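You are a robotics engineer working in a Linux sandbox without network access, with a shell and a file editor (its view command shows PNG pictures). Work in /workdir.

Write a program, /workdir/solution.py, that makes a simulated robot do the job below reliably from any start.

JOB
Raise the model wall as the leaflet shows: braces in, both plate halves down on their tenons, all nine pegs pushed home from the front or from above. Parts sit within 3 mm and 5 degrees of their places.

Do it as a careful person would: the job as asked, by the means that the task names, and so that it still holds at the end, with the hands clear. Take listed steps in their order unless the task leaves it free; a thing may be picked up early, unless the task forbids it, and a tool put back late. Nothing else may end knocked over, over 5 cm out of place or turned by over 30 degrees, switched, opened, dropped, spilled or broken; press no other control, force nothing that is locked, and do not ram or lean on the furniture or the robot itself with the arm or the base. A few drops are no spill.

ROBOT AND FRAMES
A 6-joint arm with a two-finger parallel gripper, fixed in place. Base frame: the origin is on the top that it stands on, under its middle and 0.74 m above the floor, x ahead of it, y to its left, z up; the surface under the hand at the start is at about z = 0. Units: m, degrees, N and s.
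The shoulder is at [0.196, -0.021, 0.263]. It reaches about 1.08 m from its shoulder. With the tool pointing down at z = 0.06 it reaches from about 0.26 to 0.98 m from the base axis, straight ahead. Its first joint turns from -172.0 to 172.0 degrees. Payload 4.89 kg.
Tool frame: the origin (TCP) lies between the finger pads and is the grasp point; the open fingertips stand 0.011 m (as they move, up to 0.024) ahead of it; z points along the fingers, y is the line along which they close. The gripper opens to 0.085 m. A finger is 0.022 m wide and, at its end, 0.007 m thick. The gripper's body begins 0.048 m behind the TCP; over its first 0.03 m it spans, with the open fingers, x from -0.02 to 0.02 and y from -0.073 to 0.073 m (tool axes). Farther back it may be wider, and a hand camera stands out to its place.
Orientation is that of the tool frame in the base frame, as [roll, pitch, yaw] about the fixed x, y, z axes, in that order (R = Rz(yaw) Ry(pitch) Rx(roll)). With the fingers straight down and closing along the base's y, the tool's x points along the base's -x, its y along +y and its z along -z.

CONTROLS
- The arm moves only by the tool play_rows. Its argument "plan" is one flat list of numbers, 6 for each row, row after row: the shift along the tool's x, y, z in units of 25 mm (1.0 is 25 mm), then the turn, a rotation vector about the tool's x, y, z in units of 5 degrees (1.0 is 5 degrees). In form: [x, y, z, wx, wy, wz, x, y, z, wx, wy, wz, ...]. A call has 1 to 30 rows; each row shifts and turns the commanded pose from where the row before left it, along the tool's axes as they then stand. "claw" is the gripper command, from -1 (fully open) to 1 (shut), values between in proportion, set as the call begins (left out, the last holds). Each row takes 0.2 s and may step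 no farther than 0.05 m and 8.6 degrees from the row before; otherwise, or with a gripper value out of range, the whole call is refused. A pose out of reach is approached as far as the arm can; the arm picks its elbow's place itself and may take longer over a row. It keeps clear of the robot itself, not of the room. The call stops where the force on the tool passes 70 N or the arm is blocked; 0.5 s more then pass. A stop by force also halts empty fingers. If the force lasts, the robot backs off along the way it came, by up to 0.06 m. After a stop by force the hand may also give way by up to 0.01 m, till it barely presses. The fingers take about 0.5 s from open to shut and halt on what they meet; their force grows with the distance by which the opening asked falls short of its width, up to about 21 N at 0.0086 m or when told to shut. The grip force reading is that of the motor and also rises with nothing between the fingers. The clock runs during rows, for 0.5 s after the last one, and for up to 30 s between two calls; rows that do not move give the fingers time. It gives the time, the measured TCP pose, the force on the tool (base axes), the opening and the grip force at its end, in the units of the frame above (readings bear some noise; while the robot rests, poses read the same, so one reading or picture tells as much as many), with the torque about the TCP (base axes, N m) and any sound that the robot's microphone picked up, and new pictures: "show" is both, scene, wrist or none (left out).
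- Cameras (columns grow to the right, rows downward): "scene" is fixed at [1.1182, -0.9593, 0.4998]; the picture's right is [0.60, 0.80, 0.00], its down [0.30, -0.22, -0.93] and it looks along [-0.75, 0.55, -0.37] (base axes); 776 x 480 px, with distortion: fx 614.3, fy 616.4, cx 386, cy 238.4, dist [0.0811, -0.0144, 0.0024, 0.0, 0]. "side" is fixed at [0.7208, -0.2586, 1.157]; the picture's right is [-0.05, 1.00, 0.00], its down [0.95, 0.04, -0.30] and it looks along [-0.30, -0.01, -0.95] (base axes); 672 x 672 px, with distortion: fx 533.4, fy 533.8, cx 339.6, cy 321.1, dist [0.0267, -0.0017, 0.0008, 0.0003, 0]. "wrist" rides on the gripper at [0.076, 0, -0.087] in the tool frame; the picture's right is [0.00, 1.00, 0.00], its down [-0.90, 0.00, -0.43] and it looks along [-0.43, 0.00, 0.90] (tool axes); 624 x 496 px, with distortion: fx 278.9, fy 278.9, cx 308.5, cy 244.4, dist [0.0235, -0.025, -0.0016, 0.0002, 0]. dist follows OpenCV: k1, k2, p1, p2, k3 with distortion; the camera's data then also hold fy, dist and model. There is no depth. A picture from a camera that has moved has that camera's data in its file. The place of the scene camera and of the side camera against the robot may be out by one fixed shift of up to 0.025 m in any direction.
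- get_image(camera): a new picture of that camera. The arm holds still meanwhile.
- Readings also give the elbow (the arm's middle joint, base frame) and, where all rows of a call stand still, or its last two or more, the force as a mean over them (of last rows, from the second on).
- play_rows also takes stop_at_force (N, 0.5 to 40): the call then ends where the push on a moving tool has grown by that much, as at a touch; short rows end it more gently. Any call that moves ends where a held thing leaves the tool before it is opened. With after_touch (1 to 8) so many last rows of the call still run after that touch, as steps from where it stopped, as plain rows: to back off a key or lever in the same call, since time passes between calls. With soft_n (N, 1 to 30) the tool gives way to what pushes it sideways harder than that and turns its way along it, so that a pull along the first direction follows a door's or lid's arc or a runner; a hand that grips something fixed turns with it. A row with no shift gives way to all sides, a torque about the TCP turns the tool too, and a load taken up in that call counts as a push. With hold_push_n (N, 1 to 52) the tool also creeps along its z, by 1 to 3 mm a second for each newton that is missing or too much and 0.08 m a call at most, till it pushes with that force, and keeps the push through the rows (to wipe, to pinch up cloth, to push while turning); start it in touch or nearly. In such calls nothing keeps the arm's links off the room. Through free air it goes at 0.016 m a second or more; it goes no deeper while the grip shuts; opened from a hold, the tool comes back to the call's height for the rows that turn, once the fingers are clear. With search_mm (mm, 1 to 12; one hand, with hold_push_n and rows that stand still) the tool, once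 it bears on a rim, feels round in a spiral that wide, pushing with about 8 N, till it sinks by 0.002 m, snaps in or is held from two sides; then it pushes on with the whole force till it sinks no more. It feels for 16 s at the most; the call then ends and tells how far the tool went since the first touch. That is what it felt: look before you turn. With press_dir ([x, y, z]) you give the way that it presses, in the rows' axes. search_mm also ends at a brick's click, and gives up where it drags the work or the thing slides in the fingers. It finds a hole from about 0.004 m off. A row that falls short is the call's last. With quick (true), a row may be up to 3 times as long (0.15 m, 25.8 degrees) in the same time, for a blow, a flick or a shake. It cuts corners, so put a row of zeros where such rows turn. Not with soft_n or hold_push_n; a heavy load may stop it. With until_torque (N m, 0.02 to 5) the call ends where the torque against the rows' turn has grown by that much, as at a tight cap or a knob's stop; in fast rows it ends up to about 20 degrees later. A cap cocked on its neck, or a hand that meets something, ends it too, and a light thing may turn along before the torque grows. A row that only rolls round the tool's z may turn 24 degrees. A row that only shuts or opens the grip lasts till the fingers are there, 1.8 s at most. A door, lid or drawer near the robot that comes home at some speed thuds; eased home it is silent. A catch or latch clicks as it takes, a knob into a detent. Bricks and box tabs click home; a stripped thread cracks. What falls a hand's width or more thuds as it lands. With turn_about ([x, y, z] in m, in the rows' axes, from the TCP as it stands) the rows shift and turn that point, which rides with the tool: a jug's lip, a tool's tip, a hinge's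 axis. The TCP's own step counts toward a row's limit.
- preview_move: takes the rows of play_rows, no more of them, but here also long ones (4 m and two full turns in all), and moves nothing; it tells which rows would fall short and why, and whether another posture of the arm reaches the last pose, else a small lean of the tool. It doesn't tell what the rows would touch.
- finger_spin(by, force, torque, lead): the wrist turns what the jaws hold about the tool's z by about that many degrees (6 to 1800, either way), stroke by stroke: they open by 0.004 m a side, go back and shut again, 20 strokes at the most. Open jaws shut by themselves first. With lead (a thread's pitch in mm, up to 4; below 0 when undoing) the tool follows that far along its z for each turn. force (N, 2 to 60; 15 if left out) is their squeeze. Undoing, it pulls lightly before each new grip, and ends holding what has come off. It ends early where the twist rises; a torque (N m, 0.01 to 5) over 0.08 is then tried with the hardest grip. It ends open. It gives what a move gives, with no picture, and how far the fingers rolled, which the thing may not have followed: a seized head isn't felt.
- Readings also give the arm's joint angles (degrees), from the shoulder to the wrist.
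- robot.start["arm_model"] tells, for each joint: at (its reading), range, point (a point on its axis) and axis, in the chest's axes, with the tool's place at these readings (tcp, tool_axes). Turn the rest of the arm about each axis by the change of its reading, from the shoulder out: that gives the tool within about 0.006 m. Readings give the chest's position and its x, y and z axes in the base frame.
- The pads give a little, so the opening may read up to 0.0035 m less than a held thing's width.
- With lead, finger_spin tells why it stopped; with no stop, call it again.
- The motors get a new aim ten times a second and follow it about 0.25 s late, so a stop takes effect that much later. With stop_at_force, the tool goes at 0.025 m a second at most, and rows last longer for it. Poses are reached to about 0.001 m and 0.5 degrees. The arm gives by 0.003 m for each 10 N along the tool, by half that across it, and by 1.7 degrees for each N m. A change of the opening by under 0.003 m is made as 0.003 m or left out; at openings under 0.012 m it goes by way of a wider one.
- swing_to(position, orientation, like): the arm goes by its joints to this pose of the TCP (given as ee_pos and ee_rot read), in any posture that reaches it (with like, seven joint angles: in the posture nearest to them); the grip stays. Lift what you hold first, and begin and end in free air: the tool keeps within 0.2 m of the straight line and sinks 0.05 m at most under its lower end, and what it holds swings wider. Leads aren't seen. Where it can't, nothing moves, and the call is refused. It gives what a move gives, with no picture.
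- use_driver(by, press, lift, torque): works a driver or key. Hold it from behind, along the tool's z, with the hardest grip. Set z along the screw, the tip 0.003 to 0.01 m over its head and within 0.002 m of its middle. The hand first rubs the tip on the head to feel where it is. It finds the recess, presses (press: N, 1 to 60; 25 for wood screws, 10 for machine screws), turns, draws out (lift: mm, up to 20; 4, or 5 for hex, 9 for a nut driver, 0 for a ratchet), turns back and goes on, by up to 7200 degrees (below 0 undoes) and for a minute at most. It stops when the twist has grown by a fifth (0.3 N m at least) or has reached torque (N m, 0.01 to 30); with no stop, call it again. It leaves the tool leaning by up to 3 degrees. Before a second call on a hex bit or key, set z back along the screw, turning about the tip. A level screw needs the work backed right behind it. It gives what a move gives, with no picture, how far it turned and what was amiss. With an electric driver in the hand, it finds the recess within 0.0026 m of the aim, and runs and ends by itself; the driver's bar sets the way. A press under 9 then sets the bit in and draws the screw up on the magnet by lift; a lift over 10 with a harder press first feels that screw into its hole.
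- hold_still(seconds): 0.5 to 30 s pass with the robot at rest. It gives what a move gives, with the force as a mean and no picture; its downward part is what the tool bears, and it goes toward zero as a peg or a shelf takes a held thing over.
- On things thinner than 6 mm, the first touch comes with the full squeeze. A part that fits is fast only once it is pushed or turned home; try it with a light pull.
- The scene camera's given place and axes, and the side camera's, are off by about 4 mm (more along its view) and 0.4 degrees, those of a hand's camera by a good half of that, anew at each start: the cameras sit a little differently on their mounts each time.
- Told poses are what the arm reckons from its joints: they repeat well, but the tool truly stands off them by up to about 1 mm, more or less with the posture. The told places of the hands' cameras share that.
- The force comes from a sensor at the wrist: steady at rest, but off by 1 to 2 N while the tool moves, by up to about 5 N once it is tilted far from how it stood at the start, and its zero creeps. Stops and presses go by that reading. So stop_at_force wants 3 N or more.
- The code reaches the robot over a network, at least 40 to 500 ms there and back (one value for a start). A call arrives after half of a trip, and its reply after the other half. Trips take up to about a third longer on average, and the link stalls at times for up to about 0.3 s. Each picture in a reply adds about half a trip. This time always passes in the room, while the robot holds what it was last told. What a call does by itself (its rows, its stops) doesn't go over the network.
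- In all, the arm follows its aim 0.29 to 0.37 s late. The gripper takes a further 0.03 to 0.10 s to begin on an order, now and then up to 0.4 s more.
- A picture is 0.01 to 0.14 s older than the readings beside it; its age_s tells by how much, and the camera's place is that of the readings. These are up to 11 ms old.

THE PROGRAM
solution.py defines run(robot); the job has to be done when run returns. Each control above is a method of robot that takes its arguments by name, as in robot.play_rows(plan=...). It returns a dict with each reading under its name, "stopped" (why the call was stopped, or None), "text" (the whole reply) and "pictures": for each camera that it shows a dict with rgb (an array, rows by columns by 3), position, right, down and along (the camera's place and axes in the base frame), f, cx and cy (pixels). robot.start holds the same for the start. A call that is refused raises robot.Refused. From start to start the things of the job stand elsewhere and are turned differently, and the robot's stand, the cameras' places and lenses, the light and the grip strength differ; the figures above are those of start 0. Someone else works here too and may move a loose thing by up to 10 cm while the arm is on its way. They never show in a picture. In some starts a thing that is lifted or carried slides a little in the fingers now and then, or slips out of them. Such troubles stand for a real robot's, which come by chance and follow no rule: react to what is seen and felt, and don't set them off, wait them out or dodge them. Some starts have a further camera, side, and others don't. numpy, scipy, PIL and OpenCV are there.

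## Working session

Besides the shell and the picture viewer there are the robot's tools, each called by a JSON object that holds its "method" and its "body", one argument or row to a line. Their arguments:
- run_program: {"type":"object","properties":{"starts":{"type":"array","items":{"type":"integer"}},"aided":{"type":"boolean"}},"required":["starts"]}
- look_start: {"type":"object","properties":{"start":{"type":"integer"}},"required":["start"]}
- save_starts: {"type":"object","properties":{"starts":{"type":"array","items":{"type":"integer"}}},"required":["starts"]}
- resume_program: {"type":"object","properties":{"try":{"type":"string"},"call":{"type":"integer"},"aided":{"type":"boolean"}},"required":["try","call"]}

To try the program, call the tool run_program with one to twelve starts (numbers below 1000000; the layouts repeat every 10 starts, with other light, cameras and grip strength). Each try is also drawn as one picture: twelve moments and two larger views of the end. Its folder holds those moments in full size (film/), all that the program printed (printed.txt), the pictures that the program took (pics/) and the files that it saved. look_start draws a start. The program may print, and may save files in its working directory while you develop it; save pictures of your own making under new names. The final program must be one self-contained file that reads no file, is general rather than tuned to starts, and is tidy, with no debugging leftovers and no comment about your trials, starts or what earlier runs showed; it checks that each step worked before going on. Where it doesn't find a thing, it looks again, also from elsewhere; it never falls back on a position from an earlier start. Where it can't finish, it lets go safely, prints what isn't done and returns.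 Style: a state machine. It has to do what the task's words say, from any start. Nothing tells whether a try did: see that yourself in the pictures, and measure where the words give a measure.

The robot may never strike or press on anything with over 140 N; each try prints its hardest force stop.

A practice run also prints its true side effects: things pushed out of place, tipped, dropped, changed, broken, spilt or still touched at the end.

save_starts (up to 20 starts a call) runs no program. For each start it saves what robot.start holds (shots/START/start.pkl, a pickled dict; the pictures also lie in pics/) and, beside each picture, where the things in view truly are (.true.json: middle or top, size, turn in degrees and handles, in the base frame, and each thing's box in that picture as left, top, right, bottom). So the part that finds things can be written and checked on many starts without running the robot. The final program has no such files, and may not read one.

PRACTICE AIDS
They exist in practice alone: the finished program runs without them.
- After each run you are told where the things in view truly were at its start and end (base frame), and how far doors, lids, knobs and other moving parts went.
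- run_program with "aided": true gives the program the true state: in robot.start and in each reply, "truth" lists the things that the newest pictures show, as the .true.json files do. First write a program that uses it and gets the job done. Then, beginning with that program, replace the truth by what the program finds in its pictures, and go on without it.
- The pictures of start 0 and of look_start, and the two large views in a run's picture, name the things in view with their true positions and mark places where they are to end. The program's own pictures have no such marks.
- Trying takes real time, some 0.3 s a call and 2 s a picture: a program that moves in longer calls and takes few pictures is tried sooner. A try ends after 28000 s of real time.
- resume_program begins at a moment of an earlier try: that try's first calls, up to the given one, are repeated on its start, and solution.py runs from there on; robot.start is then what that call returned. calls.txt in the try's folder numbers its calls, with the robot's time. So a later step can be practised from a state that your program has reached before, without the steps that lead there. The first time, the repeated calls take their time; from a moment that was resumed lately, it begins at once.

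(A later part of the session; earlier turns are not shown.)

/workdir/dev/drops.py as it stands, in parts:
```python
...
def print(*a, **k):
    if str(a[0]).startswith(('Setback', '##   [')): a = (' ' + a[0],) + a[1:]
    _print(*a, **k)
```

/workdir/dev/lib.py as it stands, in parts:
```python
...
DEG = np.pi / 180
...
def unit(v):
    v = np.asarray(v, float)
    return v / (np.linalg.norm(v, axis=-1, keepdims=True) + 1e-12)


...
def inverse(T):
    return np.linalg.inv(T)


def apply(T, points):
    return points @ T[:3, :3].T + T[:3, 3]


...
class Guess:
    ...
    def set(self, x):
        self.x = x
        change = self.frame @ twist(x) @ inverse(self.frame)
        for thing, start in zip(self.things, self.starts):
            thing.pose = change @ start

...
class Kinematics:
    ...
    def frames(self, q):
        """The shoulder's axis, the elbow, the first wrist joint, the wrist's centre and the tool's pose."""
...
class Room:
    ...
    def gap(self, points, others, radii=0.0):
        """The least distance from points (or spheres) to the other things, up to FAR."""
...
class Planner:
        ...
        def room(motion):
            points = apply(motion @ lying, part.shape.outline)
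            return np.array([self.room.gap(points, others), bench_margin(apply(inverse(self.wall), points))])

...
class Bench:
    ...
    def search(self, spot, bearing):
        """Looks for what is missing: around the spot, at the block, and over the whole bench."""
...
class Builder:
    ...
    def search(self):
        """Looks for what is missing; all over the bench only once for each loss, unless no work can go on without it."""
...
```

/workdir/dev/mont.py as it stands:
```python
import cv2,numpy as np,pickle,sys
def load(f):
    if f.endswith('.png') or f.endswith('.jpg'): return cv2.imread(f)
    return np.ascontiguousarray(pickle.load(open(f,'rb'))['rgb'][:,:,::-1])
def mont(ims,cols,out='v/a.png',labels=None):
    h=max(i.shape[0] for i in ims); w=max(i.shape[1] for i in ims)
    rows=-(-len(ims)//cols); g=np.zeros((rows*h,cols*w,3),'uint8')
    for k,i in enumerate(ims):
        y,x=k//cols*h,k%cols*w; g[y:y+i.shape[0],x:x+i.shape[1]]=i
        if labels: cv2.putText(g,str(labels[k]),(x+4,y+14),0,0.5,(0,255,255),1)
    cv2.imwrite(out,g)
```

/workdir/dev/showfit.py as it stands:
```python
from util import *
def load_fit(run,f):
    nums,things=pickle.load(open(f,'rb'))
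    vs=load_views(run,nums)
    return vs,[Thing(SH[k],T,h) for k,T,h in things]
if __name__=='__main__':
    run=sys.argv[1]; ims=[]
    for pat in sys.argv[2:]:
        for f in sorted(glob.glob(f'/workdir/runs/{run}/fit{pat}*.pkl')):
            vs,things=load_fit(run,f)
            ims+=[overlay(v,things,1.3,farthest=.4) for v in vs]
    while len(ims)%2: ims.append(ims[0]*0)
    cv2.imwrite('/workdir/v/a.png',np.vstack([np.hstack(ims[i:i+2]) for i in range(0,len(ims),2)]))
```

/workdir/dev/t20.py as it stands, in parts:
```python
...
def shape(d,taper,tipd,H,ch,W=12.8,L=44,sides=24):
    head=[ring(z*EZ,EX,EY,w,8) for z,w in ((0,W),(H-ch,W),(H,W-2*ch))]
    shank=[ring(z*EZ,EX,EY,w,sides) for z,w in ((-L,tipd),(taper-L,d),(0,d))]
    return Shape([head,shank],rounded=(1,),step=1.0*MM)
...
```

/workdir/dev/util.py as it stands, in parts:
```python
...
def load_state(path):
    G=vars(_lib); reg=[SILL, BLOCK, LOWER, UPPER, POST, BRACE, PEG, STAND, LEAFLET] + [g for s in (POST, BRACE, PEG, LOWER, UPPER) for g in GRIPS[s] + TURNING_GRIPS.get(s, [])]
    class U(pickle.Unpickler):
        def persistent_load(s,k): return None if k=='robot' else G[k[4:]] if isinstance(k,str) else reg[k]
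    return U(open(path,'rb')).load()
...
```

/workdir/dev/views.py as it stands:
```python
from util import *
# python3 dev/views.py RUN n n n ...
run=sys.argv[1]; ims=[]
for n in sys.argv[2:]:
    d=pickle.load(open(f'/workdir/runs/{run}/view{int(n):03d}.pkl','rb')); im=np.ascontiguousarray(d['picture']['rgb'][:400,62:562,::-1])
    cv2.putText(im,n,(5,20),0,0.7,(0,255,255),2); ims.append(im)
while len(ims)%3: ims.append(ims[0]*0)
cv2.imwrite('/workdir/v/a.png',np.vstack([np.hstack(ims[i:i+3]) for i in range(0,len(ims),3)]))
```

View /workdir/v/a.png

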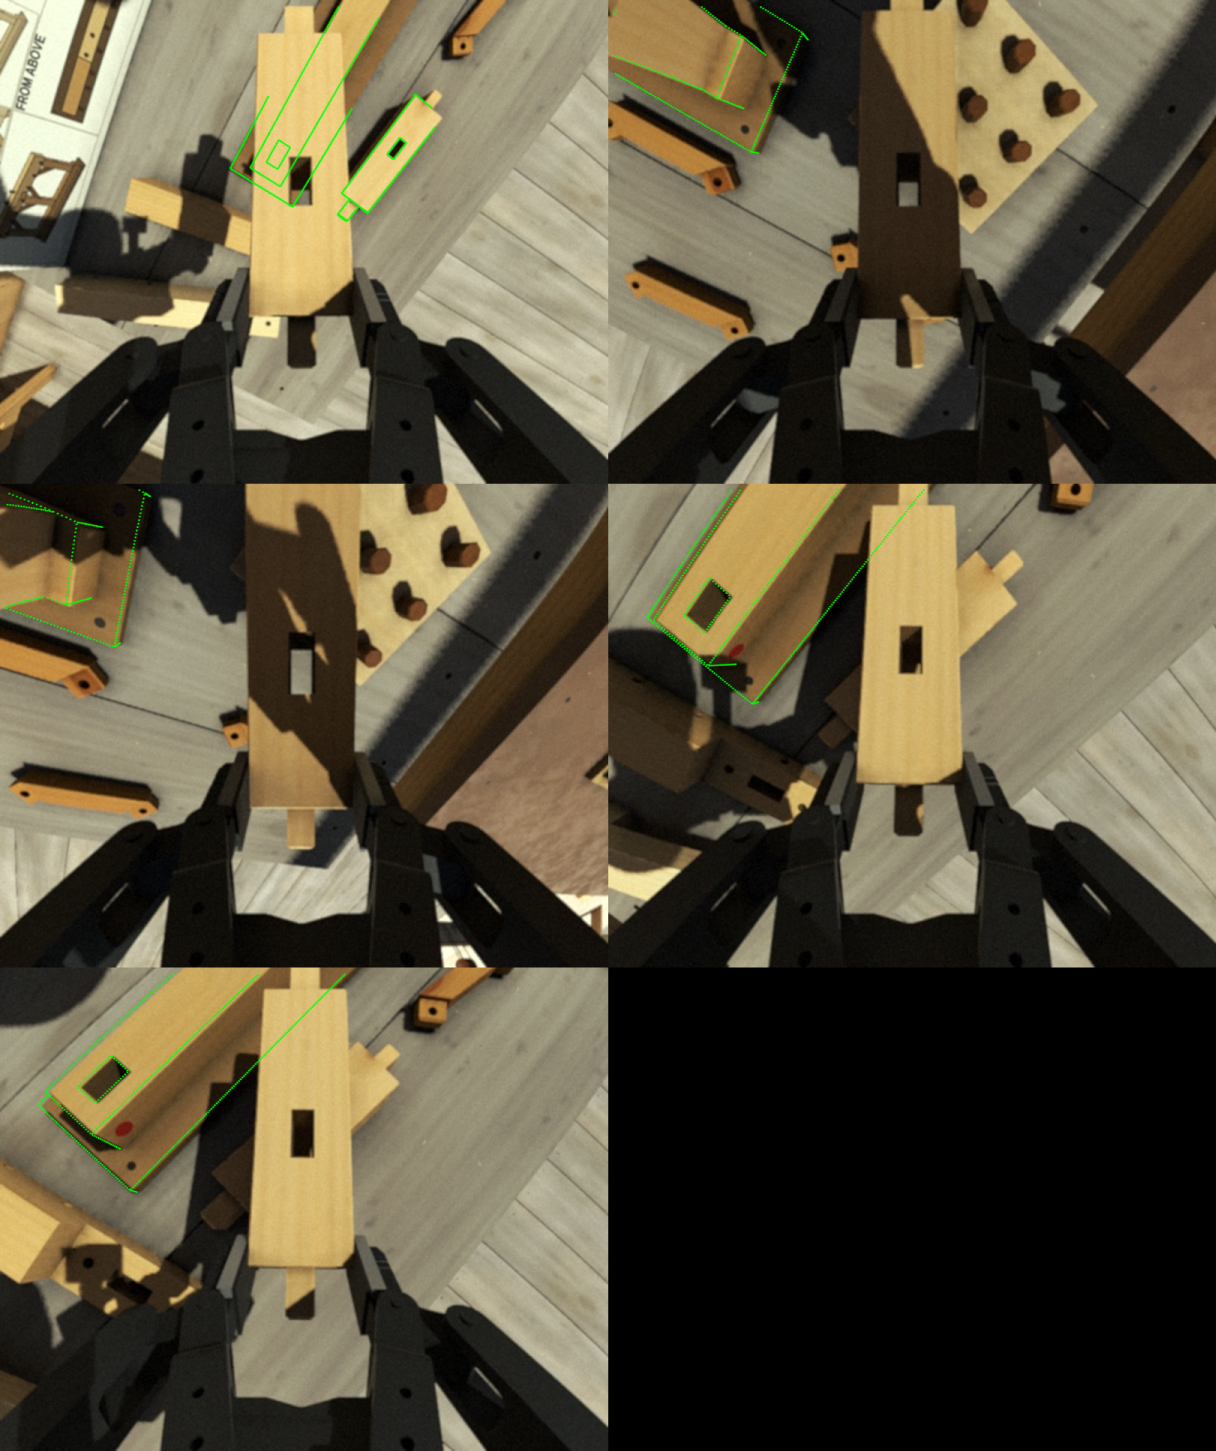

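```bash
cd /workdir && for s in 52 53 55 59; do echo "== $s"; awk '/DROP peg/{f=1} f' runs/031_start$s/trace.txt | grep -E "DROP|Setback|unmatched|^shove|^search|find.*s0\.|job|^inspect|^press" | sed -E 's/ others.*//; s/ call [0-9]+ t/ t/' | cut -c1-130 | head -${N:-34}; done
```

```text
== 52
    DROP peg at [419  71 147  -1   0 164]
 Setback in carry: dropped on purpose
search [peg 5] t 13980
    find peg v[1366] ['[396 108  54 -23  84 131] s0.90']
    find peg v[1367, 1368] ['[397 108  59 -13  81 140] s0.87']
    job peg 5 [366  50  49   1   0 -16] cost 1.9  3s
    job peg 6 [426 118  49   0   0 -16] cost 2.8  2s
    job peg 7 [377  90  49   0   0 -16] cost 5.6  2s
    DROP peg at [377  89 109   0   0 119]
 Setback in lift: dropped on purpose
search [peg 7] t 14150
    find peg v[1382] ['[112  28  48  83  49 -98] s0.58']
    job peg 7 [378  89  50   0   0 -16] cost 5.9  2s
shove [peg 8] t 14232
search [peg 8] t 14264
    find peg v[1394] ['[ 405  113   55   -6   85 -163] s0.70']
    find peg v[1395, 1396] ['[ 405  113   54   -9   84 -165] s0.69']
    job peg 8 [388 128  50   0   0 -16] cost 2.5  1s
 Setback in insert: the part doesn't sit in the fingers as it should
search [peg 8] t 14399
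    find peg v[1403] ['[ 286  -35   26 -139    5  104] s0.49']
    find peg v[1406, 1407] ['[ 405  113   55    9   85 -141] s0.62', '[ 413  118   68 -178    2    3] s0.45']
    find peg v[1410, 1411] ['[ 405  113   57  -15   84 -168] s0.72']
    job peg 9 [ 405  113   57  -15   84 -168] cost 9.3  1s
 Setback in grasp: the fingers didn't close on the part
search [peg 9] t 14459
    job peg 8 [388 128  51   0   0 -15] cost 3.5  1s
    DROP peg at [387 128 110   0   0 120]
 Setback in lift: dropped on purpose
search [peg 8] t 14482
    job peg 8 [387 128  51   0   0 -15] cost 3.8  1s
 Setback in approach: the part has been moved
search [peg 8] t 14492
    find peg v[1418] ['[250  29  20   7  85 -24] s0.61', '[ 390  128   61   93   48 -105] s0.52']
== 53
    DROP peg at [225 -81 228   0   0  24]
 Setback in carry: dropped on purpose
search [peg 2] t 883
    find peg v[113] ['[  96 -112    7  -10   85  -39] s0.68']
    find peg v[114, 115] ['[  96 -113    6   -8   85  -38] s0.90']
    job peg 2 [457  58  49   0   0   3] cost 1.4  6s
    DROP peg at [260 -80 227   0   0  46]
 Setback in carry: dropped on purpose
search [peg 2] t 922
    find peg v[118] ['[ 255 -209    6   16   83 -154] s0.66', '[ 278 -198   12  -15   88   -5] s0.55']
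    find peg v[119, 120] ['[ 255 -209    4   43   86 -127] s0.68']
    job peg 2 [378  14  49   0   0   3] cost 1.7  1s
    job peg 6 [ 255 -209    4   43   86 -127] cost 7.2  10s
    job peg 3 [  96 -112    5   -8   85  -37] cost 8.3  6s
 Setback in grasp: the fingers didn't close on the part
search [peg 3] t 1080
    job peg 9 [  91 -111    6   -8   85  -30] cost 8.7  4s
 Setback in grasp: the fingers didn't close on the part
search [peg 9] t 1103
    job peg 3 [  90 -109    6   -8   85  -20] cost 8.8  4s
 Setback in approach: the part has been moved
search [peg 3] t 1114
    find peg v[140] ['[  90 -109    6  -14   86  -26] s0.77']
    find peg v[141, 142] ['[  89 -109    8   -4   85  -15] s0.84']
    job peg 4 [  89 -109    8   -4   85  -15] cost 8.6  4s
 Setback in approach: the part has been moved
search [peg 4] t 1139
    find peg v[144] ['[  90 -109    6  -16   85  -28] s0.81', '[194  33  18  15  85  10] s0.47']
    find peg v[145, 146] ['[  89 -109    8   -4   85  -16] s0.80']
    job peg 5 [  89 -109    8   -4   85  -16] cost 8.6  9s
 Setback in approach: the part has been moved
search [peg 5] t 1164
    find peg v[148] ['[  90 -109    6  -10   85  -23] s0.78']
    find peg v[149, 150] ['[  89 -109    7   -3   85  -14] s0.82']
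== 55
    DROP peg at [ 355  -41  158    0    0 -103]
 Setback in carry: dropped on purpose
search [peg 1] t 1466
    find peg v[161] ['[305  14   4  -5  85 -82] s0.66']
    find peg v[164, 165] ['[308  14   8  -1  82 -74] s0.75']
    find peg v[168, 169, 170, 171] ['[ 313    1   18  178   -1 -155] s0.71', '[309  39   9   5  85 106] s0.66', '[-254  -16   30 -
    find peg v[178] ['[308  14   7  29  84 -44] s0.67']
    find peg v[182] ['[307  14   5 -20  86 -91] s0.70', '[304  29  18 179   3 154] s0.51']
    find peg v[187] ['[181   4  51   6  88 148] s0.46']
    truth unmatched headed peg [304.  27.   6.] -33.0 nearest 49
    job peg 1 [421  37  50   0   0  11] cost 0.7  4s
 Setback in approach: the part has been moved
search [peg 1] t 1648
    find block v[194, 195] ['[373  69   1   0   0 -79] s0.99']
    find peg v[193] ['[307  14   6 -20  85 -93] s0.91', '[ 374   67   67 -178   -1   61] s0.75']
    find peg v[198, 199] ['[308  14   7   7  84 -66] s0.68']
    job peg 1 [380  29  51   0   0 -79] cost 0.8  2s
    DROP peg at [ 380   29   90    0    0 -124]
 Setback in lift: dropped on purpose
search [peg 1] t 1722
    find peg v[207] ['[ 381   29   67 -177   -1   66] s0.79', '[308  15   8 -18  85 -91] s0.66', '[324  14  56 152  31   5] s0.49'
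    find peg v[214, 215] ['[308  14   8   3  83 -70] s0.76']
    find peg v[218, 219, 220, 221] ['[313   1  18 179   0 159] s0.79', '[308  40   6   5  85 106] s0.50']
    find peg v[224, 225] ['[308  14   7  -2  83 -75] s0.66']
    job peg 1 [380  29  51   0   0 -79] cost 0.8  2s
    job peg 2 [412  76  51   0   0 -79] cost 0.9  2s
    job peg 3 [341  22  50   0   0 -79] cost 0.9  7s
 Setback in approach: no clear route
search [peg 3] t 1949
    job peg 3 [341  22  51   0   0 -79] cost 0.8  5s
 Setback in carry: no clear route
search [peg 3] t 2020
    find peg v[242] ['[326  24  64 -10  34   1] s0.52']
    job peg 3 [341  22  51   0   0 -79] cost 0.8  6s
== 59
    DROP peg at [ 300 -110  176    0    1  -65]
 Setback in carry: dropped on purpose
search [peg 1] t 802
    find peg v[102] ['[ 260 -129    6   18   85 -137] s0.70']
    find peg v[103, 104] ['[ 260 -129    4   -3   85 -158] s0.81']
    job peg 1 [404 -13  49   0   0  -5] cost 1.0  3s
    job peg 2 [447  24  49   0   0  -5] cost 1.2  7s
    DROP peg at [ 367  -51  155    0    0 -109]
 Setback in carry: dropped on purpose
search [peg 2] t 899
    find peg v[113] ['[326  12   7  16  85 -47] s0.68', '[327   0  32  21  47 -49] s0.63']
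    find peg v[116, 117] ['[328  14   8  -1  82 -59] s0.73']
    job peg 2 [364 -10  50   0   0  -5] cost 1.4  4s
    job peg 3 [ 261 -132    5   -3   85 -152] cost 7.6  15s
    DROP peg at [ 229 -141   71   83    6  -60]
 Setback in carry: dropped on purpose
search [peg 3] t 1015
    find peg v[126] ['[ 228 -121    3   -7   86 -161] s0.75', '[160  35  18   0  85  -9] s0.51']
    find peg v[127, 128] ['[ 227 -121    5    3   85 -150] s0.81']
    job peg 3 [ 227 -121    5    3   85 -150] cost 8.0  21s
 Setback in insert: the part doesn't sit in the fingers as it should
search [peg 3] t 1124
    truth unmatched headed peg [ 237. -114.    4.] 29.0 nearest 157
    job peg 3 [443 -16  49   0   0  -5] cost 1.6  8s
 Setback in approach: the part has been moved
search [peg 3] t 1139
    find peg v[137] ['[ 227 -119    7   -6   86 -157] s0.73', '[211  39  19   4  83  -2] s0.64']
    find peg v[138, 139] ['[ 227 -120    5    0   85 -151] s0.77']
    job peg 9 [ 227 -120    5    0   85 -151] cost 8.5  18s
 Setback in grasp: the fingers didn't close on the part
search [peg 9] t 1180
    job peg 6 [ 232 -118    3    0   85 -159] cost 9.7  15s
press [peg 6] t 1254
 Setback in check: peg 6 doesn't show where it belongs
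```

```bash
cd /workdir && export OMP_NUM_THREADS=1 OPENBLAS_NUM_THREADS=1 && awk '/job peg 6 . 255/{f=1} f' runs/031_start53/trace.txt | grep -vE "^ ##|fit (wall|upper|lower|block)|^recover|^choose" | head -48 | cut -c1-140; python3 dev/showfit.py 031_start53 127_x 134_x 136_x 139_x; python3 -c "
import cv2,numpy as np; im=cv2.imread('/workdir/v/a.png'); print(im.shape); h=645; w=811
cv2.imwrite('/workdir/v/a.png',np.hstack([im[r*h+150:r*h+500,c*w+220:c*w+590] for r in (0,1) for c in (0,1)]))"
```

```text
    job peg 6 [ 255 -209    4   43   86 -127] cost 7.2  10s
approach [peg 6] call 554 t 1001
    fit peg v[127] [ 0.5 -0.3  2.4 -0.1 -0.   0.2] s0.73 n253 
grasp [peg 6] call 557 t 1013
    width 13.1
lift [peg 6] call 559 t 1019
    fit peg held v[128] [-0.2  0.3 -0.3 -0.3 -0.4  0.2] s0.77 n177 
carry [peg 6] call 561 t 1022
    fit peg held v[129] [-0.2 -0.   0.4 -0.1 -1.2  0. ] s0.80 n177 
present [peg 6] call 563 t 1026
    fit peg held v[130] [-0.1 -0.   0.1 -0.1 -0.1  0. ] s0.79 n177 
insert [peg 6] call 564 t 1028
    feed 52.7 | 12.1:1,-1,0 51.9:0,-3,2 52.2:1,-5,3
    fit peg held v[131] [ 0.6 -0.2  0.3  0.  -0.6 -0.1] s0.50 n34 
    fit peg held v[131] [ 0.5 -0.1  0.8  0.  -3.  -0. ] s0.50 n32 
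    fit peg held v[131] [ 0.8 -0.1  1.4  0.  -8.1 -0. ] s0.78 n32 
    lacking -4.6
release [peg 6] call 590 t 1055
check [peg 6] call 593 t 1060
    fit peg v[132] [-0.   0.6  0.1 -0.6  0.   0. ] s0.54 n28 [-1.1  0.6  1.  -0.6  0.   0. ]
    lacking -0.6
    job peg 3 [  96 -112    5   -8   85  -37] cost 8.3  6s
approach [peg 3] call 593 t 1060
    fit peg v[133] [ 0.1  0.3  0.   0.   0.  -0.4] s0.64 n215 
grasp [peg 3] call 596 t 1070
 Setback in grasp: the fingers didn't close on the part
    width 0.0
search [peg 3] call 600 t 1080
    fit peg v[135] [ 0.2 -5.9  0.4 -0.   0.   7.9] s0.80 n192 
    job peg 9 [  91 -111    6   -8   85  -30] cost 8.7  4s
approach [peg 9] call 602 t 1083
    fit peg v[136] [-0.3  0.9  0.2  0.1  0.  -0.2] s0.66 n240 
grasp [peg 9] call 605 t 1092
   ! 606 t: 1095.6 | ee_pos: [0.4477, -0.1621, 0.0307] | ee_rot: [150.6, -5.7, -101.2] | ft_force: [-0.5, 0.7, 2.2] | moment: [-0.11, -0.1, 
 Setback in grasp: the fingers didn't close on the part
    width 0.0
search [peg 9] call 609 t 1103
    fit peg v[138] [ 0.4 -2.5  0.  -0.  -0.  10.1] s0.75 n212 
    job peg 3 [  90 -109    6   -8   85  -20] cost 8.8  4s
approach [peg 3] call 611 t 1105
    fit peg v[139] [-0.8 -0.3 -0.1  0.  -0.  -0.1] s0.49 n210 
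 Setback in approach: the part has been moved
search [peg 3] call 614 t 1114
    fit peg v[140] [ 1.3  1.   1.4 -0.1  0.1 -0. ] s0.12 n179 
    fit peg v[140] [ 1.7 -1.3  1.3  0.1  0.1  0.1] s0.34 n99 
    fit peg v[140] [0. 0. 0. 0. 0. 0.] s0.00 n0 
    fit peg v[140] [ 0.2  2.   1.  -0.3  0.  -0.1] s0.47 n101 
    find peg v[140] ['[  90 -109    6  -14   86  -26] s0.77'] others [76.1 49.9 18.7 18.7] 3s
(1290, 1622, 3)
```

View /workdir/v/a.png

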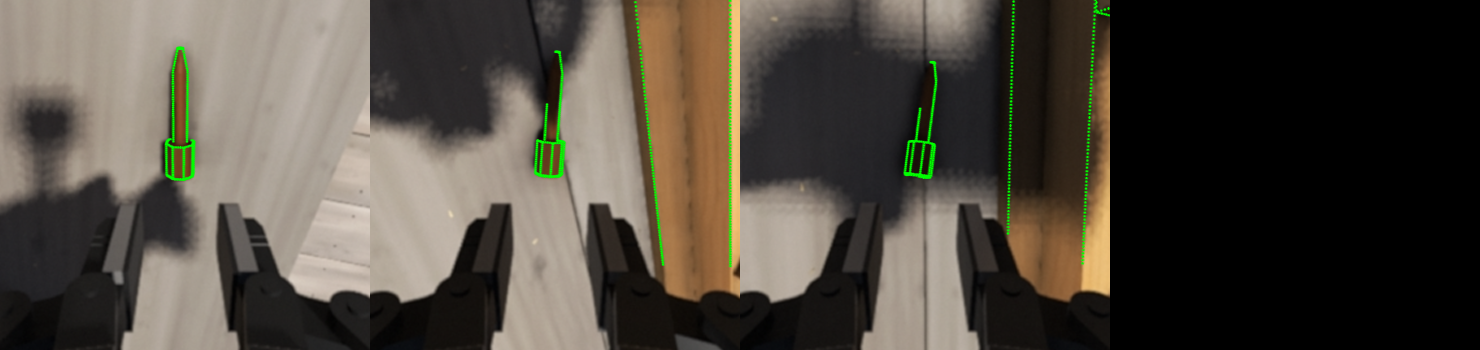

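```bash
cd /workdir && export OMP_NUM_THREADS=1 OPENBLAS_NUM_THREADS=1 && awk '/DROP peg/{f=1} f' runs/031_start54/trace.txt | grep -E "DROP|Setback|unmatched|^shove|find.*s0\.|job|^inspect|^press|feed" | sed -E 's/ others.*//; s/ call [0-9]+ t/ t/' | cut -c1-110 | head -70; awk '/^inspect/{f=1} f' runs/031_start54/trace.txt | tail -42 | grep -E "fit peg|lack|^[a-z]" | cut -c1-120
```

```text
    DROP peg at [ 242 -120  163   43  -54   45]
 Setback in carry: dropped on purpose
    find peg v[228] ['[ 110 -173    9   20   85 -170] s0.75', '[277  29  15  32  88 116] s0.54']
    find peg v[229, 230] ['[ 111 -174    6   11   85 -179] s0.89']
    job peg 9 [ 111 -174    6   11   85 -179] cost 7.9  1s
 Setback in grasp: the fingers didn't close on the part
    find peg v[233] ['[ 114 -164    6    3   85 -165] s0.80', '[ 109 -162   11   30   86 -138] s0.74', '[156  
    find peg v[234, 235] ['[ 115 -163    7   11   84 -154] s0.83']
    job peg 9 [ 115 -163    7   11   84 -154] cost 7.0  1s
    feed 52.5 | 41.0:-1,0,1 48.6:-1,-2,3 50.2:-1,-4,4 51.5:-1,-7,2 51.7:0,-7,4 52.2:-1,-9,3
press [peg 9] t 2236
    feed 32.7 | 19.2:0,-3,2 20.2:0,-6,2 21.4:1,-9,3 22.6:1,-14,6 23.5:1,-18,8
    job peg 8 [ 415   53   50    0    0 -118] cost 1.1  0s
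    DROP peg at [355 -46 140   1  33 -82]
 Setback in carry: dropped on purpose
    find peg v[246] ['[398 -82   7   6  83 -59] s0.86', '[395 -82  37 170  77 108] s0.72']
    find peg v[247, 248] ['[398 -81   7  -2  85 -67] s0.85']
    job peg 8 [398 -81   7  -2  85 -67] cost 7.2  0s
    feed 52.6 | 30.5:0,-1,2 33.2:0,0,0 35.1:0,-2,4 38.8:0,-3,5 41.4:-1,-5,4 42.8:-1,-6,5 44.6:-1,-8,5 46.3:-1,
 Setback in insert: the part doesn't sit in the fingers as it should
    feed 60.0 | 60.1:0,0,2
    find peg v[255] ['[399 -84  10 -17  85 -84] s0.80', '[391 -68  28 164  36  84] s0.67']
    find peg v[256, 257] ['[399 -83   7   4  85 -62] s0.79']
    job peg 8 [399 -83   7   4  85 -62] cost 7.3  0s
 Setback in grasp: the fingers didn't close on the part
    job peg 8 [398 -81  10   4  85 -61] cost 7.0  0s
    feed 53.1 | 10.4:1,-1,1 21.8:2,-3,3 25.1:1,-6,2 25.9:2,-9,5 26.8:2,-14,3
    feed 54.4 | 13.3:0,-1,1 18.5:1,0,0 20.1:3,-1,2 22.0:2,-3,3 25.1:1,-8,6 25.9:1,-12,8
    feed 53.6 | 15.1:0,-1,1 17.3:1,-3,2 21.1:2,-4,3 22.2:1,-9,3 23.1:2,-11,5
    feed 53.2 | 17.3:1,-1,0 19.2:0,-2,1 21.5:0,-3,4 23.4:0,-5,3 24.0:0,-10,5 25.0:0,-14,5
    feed 52.9 | 12.4:0,-2,1 18.7:0,-3,3 21.9:1,-6,2 22.5:1,-11,4
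    feed 53.2 | 17.0:1,-2,1 19.2:1,-3,3 22.7:2,-6,6 23.1:1,-10,8 23.9:2,-14,9
    feed 53.1 | 4.9:0,-1,-1 17.0:0,-2,0 20.8:0,-5,0 21.7:-1,-8,1 22.8:0,-13,0
    feed 53.5 | 17.0:1,-1,1 21.1:1,-4,3 22.2:2,-8,2 22.9:1,-13,1
    feed 53.6 | 17.5:-1,-1,2 19.7:0,-2,1 22.0:0,-3,3 23.0:0,-5,4 24.3:0,-9,5 24.8:0,-14,6
    feed 53.2 | 17.0:0,-1,3 20.9:0,-3,3 23.0:1,-5,6 24.1:2,-8,6 24.6:2,-11,8
    feed 53.6 | 14.8:1,-1,-1 16.8:1,-3,1 20.2:1,-6,1 21.4:1,-11,2 22.4:2,-16,0
    feed 53.4 | 14.7:0,-1,2 21.3:0,-4,3 23.0:0,-7,3 23.8:0,-10,2 24.3:0,-16,5
 Setback in check: peg 8 doesn't show where it belongs
inspect [peg 8] t 2696
    truth unmatched headed peg [156. -40. 193.] -62.0 nearest 32
press [peg 3] t 2725
    feed 30.0 | 16.3:0,-2,1 18.0:0,-5,1 19.2:-1,-9,1 20.3:-1,-14,4 21.5:-2,-18,5
press [peg 9] t 2748
    feed 30.0 | 14.7:0,-2,1 16.9:0,-3,1 17.7:0,-7,2 18.7:0,-10,3 19.9:0,-14,6 20.9:0,-19,7 21.7:1,-24,7 22.6:1
press [peg 8] t 2772
    feed 31.3 | 31.8:0,-1,0
 Setback in check: peg 8 doesn't show where it belongs
inspect [peg 8] t 2796
    truth unmatched headed peg [ 146. -119.    6.] 30.0 nearest 181
    fit peg v[309] [-0.  -1.4 -0.  -0.6  0.4 -0.2] s0.79 n144 [-0.2 -1.2  0.2 -0.6  0.4 -0.2]
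    fit peg v[309] [-0.   6.6  0.  -0.6  0.5 -0.1] s0.80 n144 [-0.2 -1.3  0.3 -0.6  0.5 -0.1]
    fit peg v[309] [ 0.5  3.2 -0.1  1.3 -0.7 -0.5] s0.49 n149 [ -0.1 -12.6  -1.8   1.3  -0.7  -0.5]
    fit peg v[309] [ 0.  -8.4 -0.   0.8  0.2  0.4] s0.35 n187 [  0.5 -32.2  -1.2   0.8   0.2   0.4]
    fit peg v[309] [-0.  -0.4 -0.   0.7  0.2  0.5] s0.34 n186 [  0.5 -32.3  -1.1   0.7   0.2   0.5]
    fit peg v[310] [-0.  -1.3  0.  -0.7  0.2  0.3] s0.86 n144 [ 1.3 -1.1  0.5 -0.7  0.2  0.3]
    fit peg v[310] [-0.1  6.6  0.1 -0.7  0.2  0.3] s0.86 n144 [ 1.3 -1.2  0.6 -0.7  0.2  0.3]
    fit peg v[310] [ 0.5  2.7 -0.   0.5 -0.5 -0. ] s0.43 n148 [  1.6 -13.1  -0.6   0.5  -0.5   0. ]
    fit peg v[310] [ 0.2 -8.8 -0.   0.7 -0.1  0.9] s0.34 n188 [  2.3 -32.6  -0.9   0.7  -0.1   0.9]
    fit peg v[310] [ 0.1 -0.9  0.   0.4 -0.   0.9] s0.34 n188 [  2.3 -32.7  -0.6   0.4   0.    0.9]
    fit peg v[311] [-0.  -0.5  0.  -0.5 -0.   0.1] s0.83 n144 [ 0.3 -0.6  0.7 -0.5  0.   0.1]
    fit peg v[311] [-0.   7.4  0.  -0.5 -0.   0.1] s0.83 n144 [ 0.3 -0.7  0.8 -0.5  0.   0.1]
    fit peg v[311] [ 0.5  3.1 -0.   0.7 -0.8 -0.1] s0.38 n148 [  0.6 -13.   -0.4   0.7  -0.8  -0.1]
    fit peg v[311] [ 0.1 -8.3 -0.1  1.1  0.   0.8] s0.31 n186 [  1.3 -32.4  -1.    1.1   0.    0.8]
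    fit peg v[311] [ 0.  -0.3 -0.   0.9  0.   0.7] s0.31 n186 [  1.3 -32.4  -0.9   0.9   0.    0.7]
    fit peg v[312] [0.6 0.  0.  0.4 0.5 0. ] s0.85 n137 [ 0.5  1.5 -0.3  0.4  0.5  0. ]
    fit peg v[312] [ 0.5 -0.  -7.9  0.6  0.6 -0.1] s0.85 n144 [ 0.5  1.2 -0.2  0.6  0.6 -0.1]
    fit peg v[312] [-1.3  0.   4.4 -0.7 -0.7  0.7] s0.40 n164 [-2.6  2.5 20.  -0.7 -0.7  0.7]
    fit peg v[312] [-0.  -0.1 -3.1  0.6 -2.2 -0.4] s0.34 n183 [-3.1  1.  20.5  0.6 -2.2 -0.4]
    fit peg v[312] [-0.5 -0.1  0.6  0.4 -1.7  0.1] s0.30 n187 [-3.3  1.2 32.2  0.4 -1.7  0.1]
    fit peg v[313] [-0.2 -0.1  0.2  0.6 -0.2 -0.7] s0.75 n144 [ 0.6  0.3  0.2  0.6 -0.2 -0.7]
    fit peg v[313] [-0.2 -0.1 -7.8  0.6 -0.1 -0.7] s0.76 n144 [ 0.5  0.1  0.3  0.6 -0.1 -0.7]
    fit peg v[313] [-1.   0.   4.5 -0.4 -2.   0. ] s0.41 n165 [-2.3  1.3 20.6 -0.4 -2.   0. ]
    fit peg v[313] [-0.8 -0.  -3.3 -0.1 -2.   0. ] s0.40 n166 [-2.3  1.  20.7 -0.1 -2.   0. ]
    fit peg v[313] [-0.8  0.  -2.4 -0.3 -1.8 -0. ] s0.36 n182 [-2.4  1.3 29.7 -0.3 -1.8  0. ]
    lacking 0.2
search [peg 1] call 1605 t 2820
choose [peg 1] call 1605 t 2820
finish [peg 1] call 1605 t 2820
report [peg 1] call 1607 t 2825
```

```bash
cd /workdir && export OMP_NUM_THREADS=1 OPENBLAS_NUM_THREADS=1 && awk '/^inspect .peg 8. call [0-9]+ t 2796/{f=1} f' runs/031_start54/trace.txt | grep -E "fit peg|lack|^[a-z]" | head -13 | cut -c1-120;  python3 dev/showfit.py 031_start54 305_x 306_x; python3 -c "
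import cv2,numpy as np; im=cv2.imread('/workdir/v/a.png'); print(im.shape); h=645; w=811
cv2.imwrite('/workdir/v/b.png',np.hstack([im[50:450,c*w+150:c*w+650] for c in (0,1)]))"; python3 dev/views.py 031_start54 252 253 264
```

```text
inspect [peg 8] call 1587 t 2796
    fit peg v[305] [-0.  -0.7  0.1 -0.4  0.2  0.1] s0.76 n144 [ 0.4 -0.1  0.1 -0.4  0.2  0.1]
    fit peg v[305] [-0.   7.3  0.1 -0.5  0.2  0.1] s0.76 n144 [ 0.4 -0.2  0.2 -0.5  0.2  0.1]
    fit peg v[305] [-0.3  1.8 -0.1  1.  -0.4 -1. ] s0.33 n150 [ -0.8 -13.7  -1.5   1.   -0.4  -1. ]
    fit peg v[305] [-0.6 -9.6 -0.1  1.5  0.1 -0.6] s0.32 n190 [ -0.9 -33.   -2.2   1.5   0.1  -0.6]
    fit peg v[305] [-0.6 -1.6 -0.1  1.4  0.2 -0.6] s0.32 n190 [ -0.9 -33.   -2.2   1.4   0.2  -0.6]
    fit peg v[306] [-0.  11.1  0.1 -0.3  0.1  0.2] s0.51 n84 [-0.3 11.2  0.8 -0.3  0.1  0.2]
    fit peg v[306] [-0.1 -2.1  0.  -0.1 -0.1 -0. ] s0.24 n142 [ -0.6 -10.    0.7  -0.1  -0.1   0. ]
    fit peg v[306] [-0.   3.   0.   0.2 -0.  -0.1] s0.18 n148 [ -0.6 -12.9   0.3   0.2   0.   -0.1]
    fit peg v[306] [-0.1 -8.6 -0.   0.5  0.1 -0. ] s0.22 n188 [ -0.6 -32.5  -0.1   0.5   0.1   0. ]
    fit peg v[306] [-0.1 -0.7  0.   0.1  0.1 -0. ] s0.22 n188 [ -0.6 -32.6   0.5   0.1   0.1   0. ]
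    fit peg v[307] [ 0.2 -0.4 -0.1 -0.2  0.6 -0.4] s0.85 n144 [ 0.   0.4 -0.3 -0.2  0.6 -0.4]
    fit peg v[307] [ 0.2  7.5 -0.  -0.2  0.6 -0.3] s0.85 n144 [ 0.   0.3 -0.3 -0.2  0.6 -0.3]
(645, 1622, 3)
```

View /workdir/v/b.png

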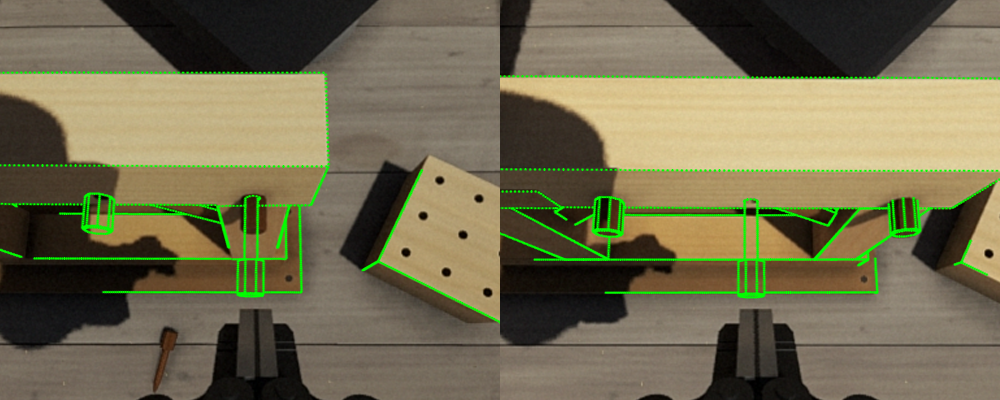

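View /workdir/v/a.png

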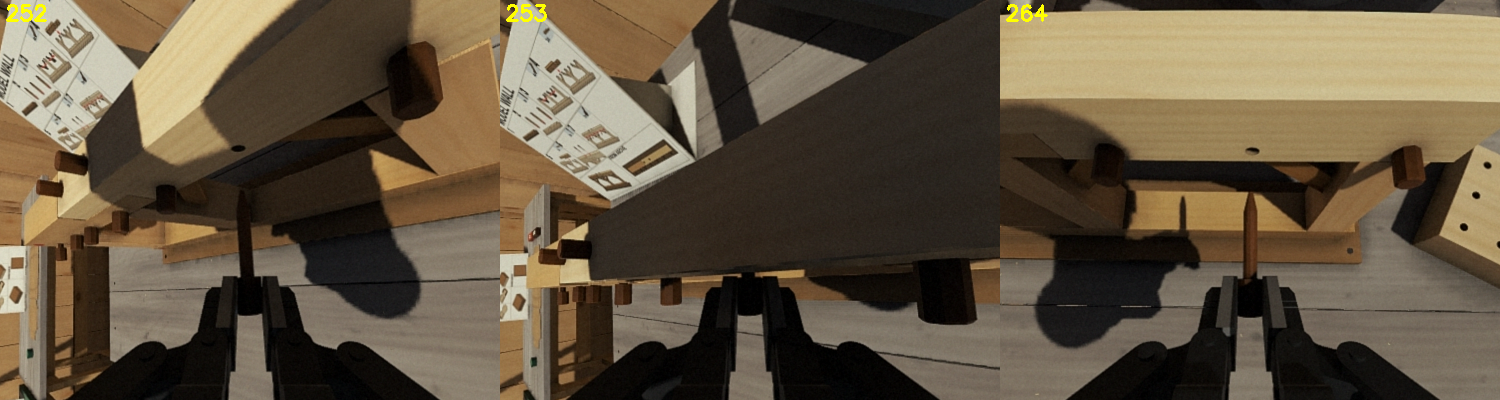

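```bash
cd /workdir && export OMP_NUM_THREADS=1 OPENBLAS_NUM_THREADS=1 && cat > dev/t42.py <<'EOF'
from util import *
import re
for run in ('031_start51','031_start52','031_start57','031_start59'):
    states=sorted(glob.glob(f'runs/{run}/state*.pkl'))
    seen=set()
    for l in open(f'runs/{run}/trace.txt'):
        if 'leant' in l:
            call=int(l.split()[1]); q=np.array(eval(re.search(r'joint angles: (\[[^\]]*\])',l).group(1)))
            key=tuple(np.round(q[:2]/2))
            if key in seen: continue
            seen.add(key)
            st=[s for s in states if int(s[-8:-4])<=call][-1]
            b=load_state(st); K=b.arm.kinematics; qq=q[K.used]*DEG; room=b.room; W=inverse(b.bench.wall)
            n,elbow,first,wrist,tool=K.frames(qq)
            pts=np.vstack([apply(t.pose,t.shape.outline) for t in b.bench.built])
            d=unit(first-elbow); r=np.cross(n,d)
            loc=(pts-first)@np.column_stack([d,n,r])
            k=np.linalg.norm(loc-[0,0.007,0],axis=1).argsort()[0]
            links=room.links(qq)
            gaps=[room.gap(L[:,:3],list(b.bench.built),L[:,3])*1e3 for L in links[3:]]
            print(run,call,re.search(r'the [a-z ]* leant[^|]*',l).group(0),'first',(apply(W,first)*1e3).round(),'nearest wall point (along forearm, normal, across)',(loc[k]*1e3).round(),'gaps',np.round(gaps,1))
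print(K.offset,K.wrist_link,K.hand,K.upper_arm,K.forearm)
EOF
python3 dev/t42.py; grep -B3 -A1 "no clear route" runs/031_start55/trace.txt | head -24 | cut -c1-330
```

```text
031_start51 213 the forearm leant on something, up to 69 N  first [262.  -6. 272.] nearest wall point (along forearm, normal, across) [ 61. -15.  16.] gaps [17.1  9.1 40.  40. ]
031_start51 237 the forearm leant on something, up to 50 N  first [267.  -8. 270.] nearest wall point (along forearm, normal, across) [ 59. -19.  18.] gaps [16.9  7.4 40.  40. ]
031_start52 8740 the forearm leant on something, up to 73 N  first [198. -11. 316.] nearest wall point (along forearm, normal, across) [77.  7. 25.] gaps [31.  25.9 40.  40. ]
031_start57 1531 the forearm leant on something, up to 53 N  first [  4.  -2. 274.] nearest wall point (along forearm, normal, across) [60.  4. 28.] gaps [16.6 11.6 40.  40. ]
031_start57 1585 the forearm leant on something, up to 64 N  first [-32.  -5. 272.] nearest wall point (along forearm, normal, across) [50. 13. 41.] gaps [15.5 10.2 40.  40. ]
031_start57 1599 the forearm leant on something, up to 41 N  first [  9.  11. 274.] nearest wall point (along forearm, normal, across) [61.  9. 23.] gaps [16.4 11.5 40.  40. ]
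031_start57 1600 the forearm leant on something, up to 62 N  first [  9.  11. 286.] nearest wall point (along forearm, normal, across) [71.  9. 31.] gaps [28.4 23.5 40.  40. ]
031_start59 583 the forearm leant on something, up to 77 N  first [ 61. -32. 301.] nearest wall point (along forearm, normal, across) [ 40. -34.  29.] gaps [15.4 -1.7 40.  40. ]
031_start59 907 the forearm leant on something, up to 70 N  first [ 98. -25. 314.] nearest wall point (along forearm, normal, across) [66.  6. 42.] gaps [29.5 21.4 40.  40. ]
031_start59 952 the forearm leant on something, up to 73 N  first [110. -13. 316.] nearest wall point (along forearm, normal, across) [74.  9. 31.] gaps [30.9 25.9 40.  40. ]
031_start59 967 the forearm leant on something, up to 74 N  first [107. -10. 315.] nearest wall point (along forearm, normal, across) [75. 13. 29.] gaps [30.8 25.8 40.  40. ]
031_start59 1144 the forearm leant on something, up to 71 N  first [ 99.  24. 315.] nearest wall point (along forearm, normal, across) [71.  5. 34.] gaps [30.  25.  30.7 38.3]
031_start59 1223 the forearm leant on something, up to 75 N  first [103.  17. 315.] nearest wall point (along forearm, normal, across) [68.  4. 42.] gaps [30.3 25.3 32.1 40. ]
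0.1339845662061292 0.10001557852811455 0.24201094999999997 0.4250590639457588 0.39203650126295986
choose [peg 2] call 964 t 1941
    job peg 3 [341  22  50   0   0 -79] cost 0.9  7s
approach [peg 3] call 964 t 1941
 Setback in approach: no clear route
 ##   [peg 3] call 965, 8 s and 0 mm into the state, tool [ 34   1 314]
--
lift [peg 3] call 973 t 1979
    fit peg held v[240] [-0.6  0.3  0.2  0.3 -0.2 -0.1] s0.91 n168 
carry [peg 3] call 975 t 1982
 Setback in carry: no clear route
 ##   [peg 3] call 975, 0 s and 0 mm into the state, tool [340  22 139]
```

```bash
cd /workdir && export OMP_NUM_THREADS=1 OPENBLAS_NUM_THREADS=1 && cp -r src src_v3
for f in runs/03[01]*/trace.txt; do grep -A1 "^    feed 5[2-4]" $f | grep "peg held"; done | awk '{for(i=1;i<=NF;i++) if($i~/^n[0-9]+$/) print int(substr($i,2)/20)*20}' | sort -n | uniq -c | tr '\n' ';'; echo; for f in runs/03[01]*/trace.txt; do grep -E "^(grasp|insert) .peg" $f | awk '/^grasp/{if(n)printf "%s:%d ",p,n; p=$3; n=0} /^insert/{n++} END{if(n)printf "%s:%d\n",p,n}' | tr -d ']'; done; cat dev/t3.py | head -50
```

```text
      1 0;      6 20;     25 40;     37 60;     18 80;     31 100;      6 120;
1:1 2:1 3:1 4:1 5:1 6:1 9:1 7:1
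1:1 2:1 3:1 4:1 5:1 6:1 7:1 8:1 9:1
1:1 2:1 3:1 4:1 5:1 6:1 7:1 8:1 9:1
1:1 2:1 3:1 4:1 5:1 6:1 7:1 8:1 9:1
1:8 2:3
1:1 2:1 3:1 4:1 5:1 6:1 7:1 8:1 9:1 8:1 1:1 2:1 6:1 1:1 2:1 3:1 4:1 5:1 6:1 7:1 9:1 8:1 8:12
1:1 1:1 2:1 6:6 3:1 4:1 5:14
1:1 2:1 3:1 4:1 6:1 5:1 7:1 8:1 9:1
1:1 2:1 3:1 6:1 3:1 9:1 4:1 4:1 5:1 7:1 from util import *
s=pickle.load(open('shots/0/start.pkl','rb')); K=Kinematics(s)
L=pickle.load(open('dev/layouts.pkl','rb'))
for lay in map(int,sys.argv[1:]):
    room=Room(K); room.things=[Thing(SH[k],T) for k,T in L[lay]]; W=room.things[0].pose; B=room.things[1].pose
    room.things+=[Thing(PEG,B@shift(i*.04,j*.04,.05)) for i in(-1,0,1) for j in (-1,0,1)]
    room.fixtures.append(Thing(LEAFLET,W)); pl=Planner(room,W,collections.Counter())
    used=[]; out=[]; t0=time.time(); P=sum(leaflet(),[])
    while P:
        p=P[0]; parts=[t for t in room.things if t.shape is p.shape and t not in used]
        h=pl.first([x for x in P if x.shape is POST],parts) if p.shape is POST else pl.best(p,parts)
        if not h: out.append(p.name+' NONE'); P.remove(p); continue
        p=h.place; P.remove(p); used.append(h.part); T=W@p.seat@h.symmetry@h.grip.pose; G=h.part.pose@h.grip.pose; Tw=inverse(W)@T
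        out.append(f"{p.name.replace("the ","")[:2]}{p.name[-1]} {h.cost:.1f}"+(f" s{K.slack(K.solve(G)):.0f}/{K.slack(K.solve(T)):.0f} z{np.round(Tw[:3,2]*10).astype(int).tolist()}".replace(', ',',') if p.shape is POST else ''))
        h.part.pose=W@p.seat
    print('layout',lay,round(time.time()-t0),' | '.join(out))
```

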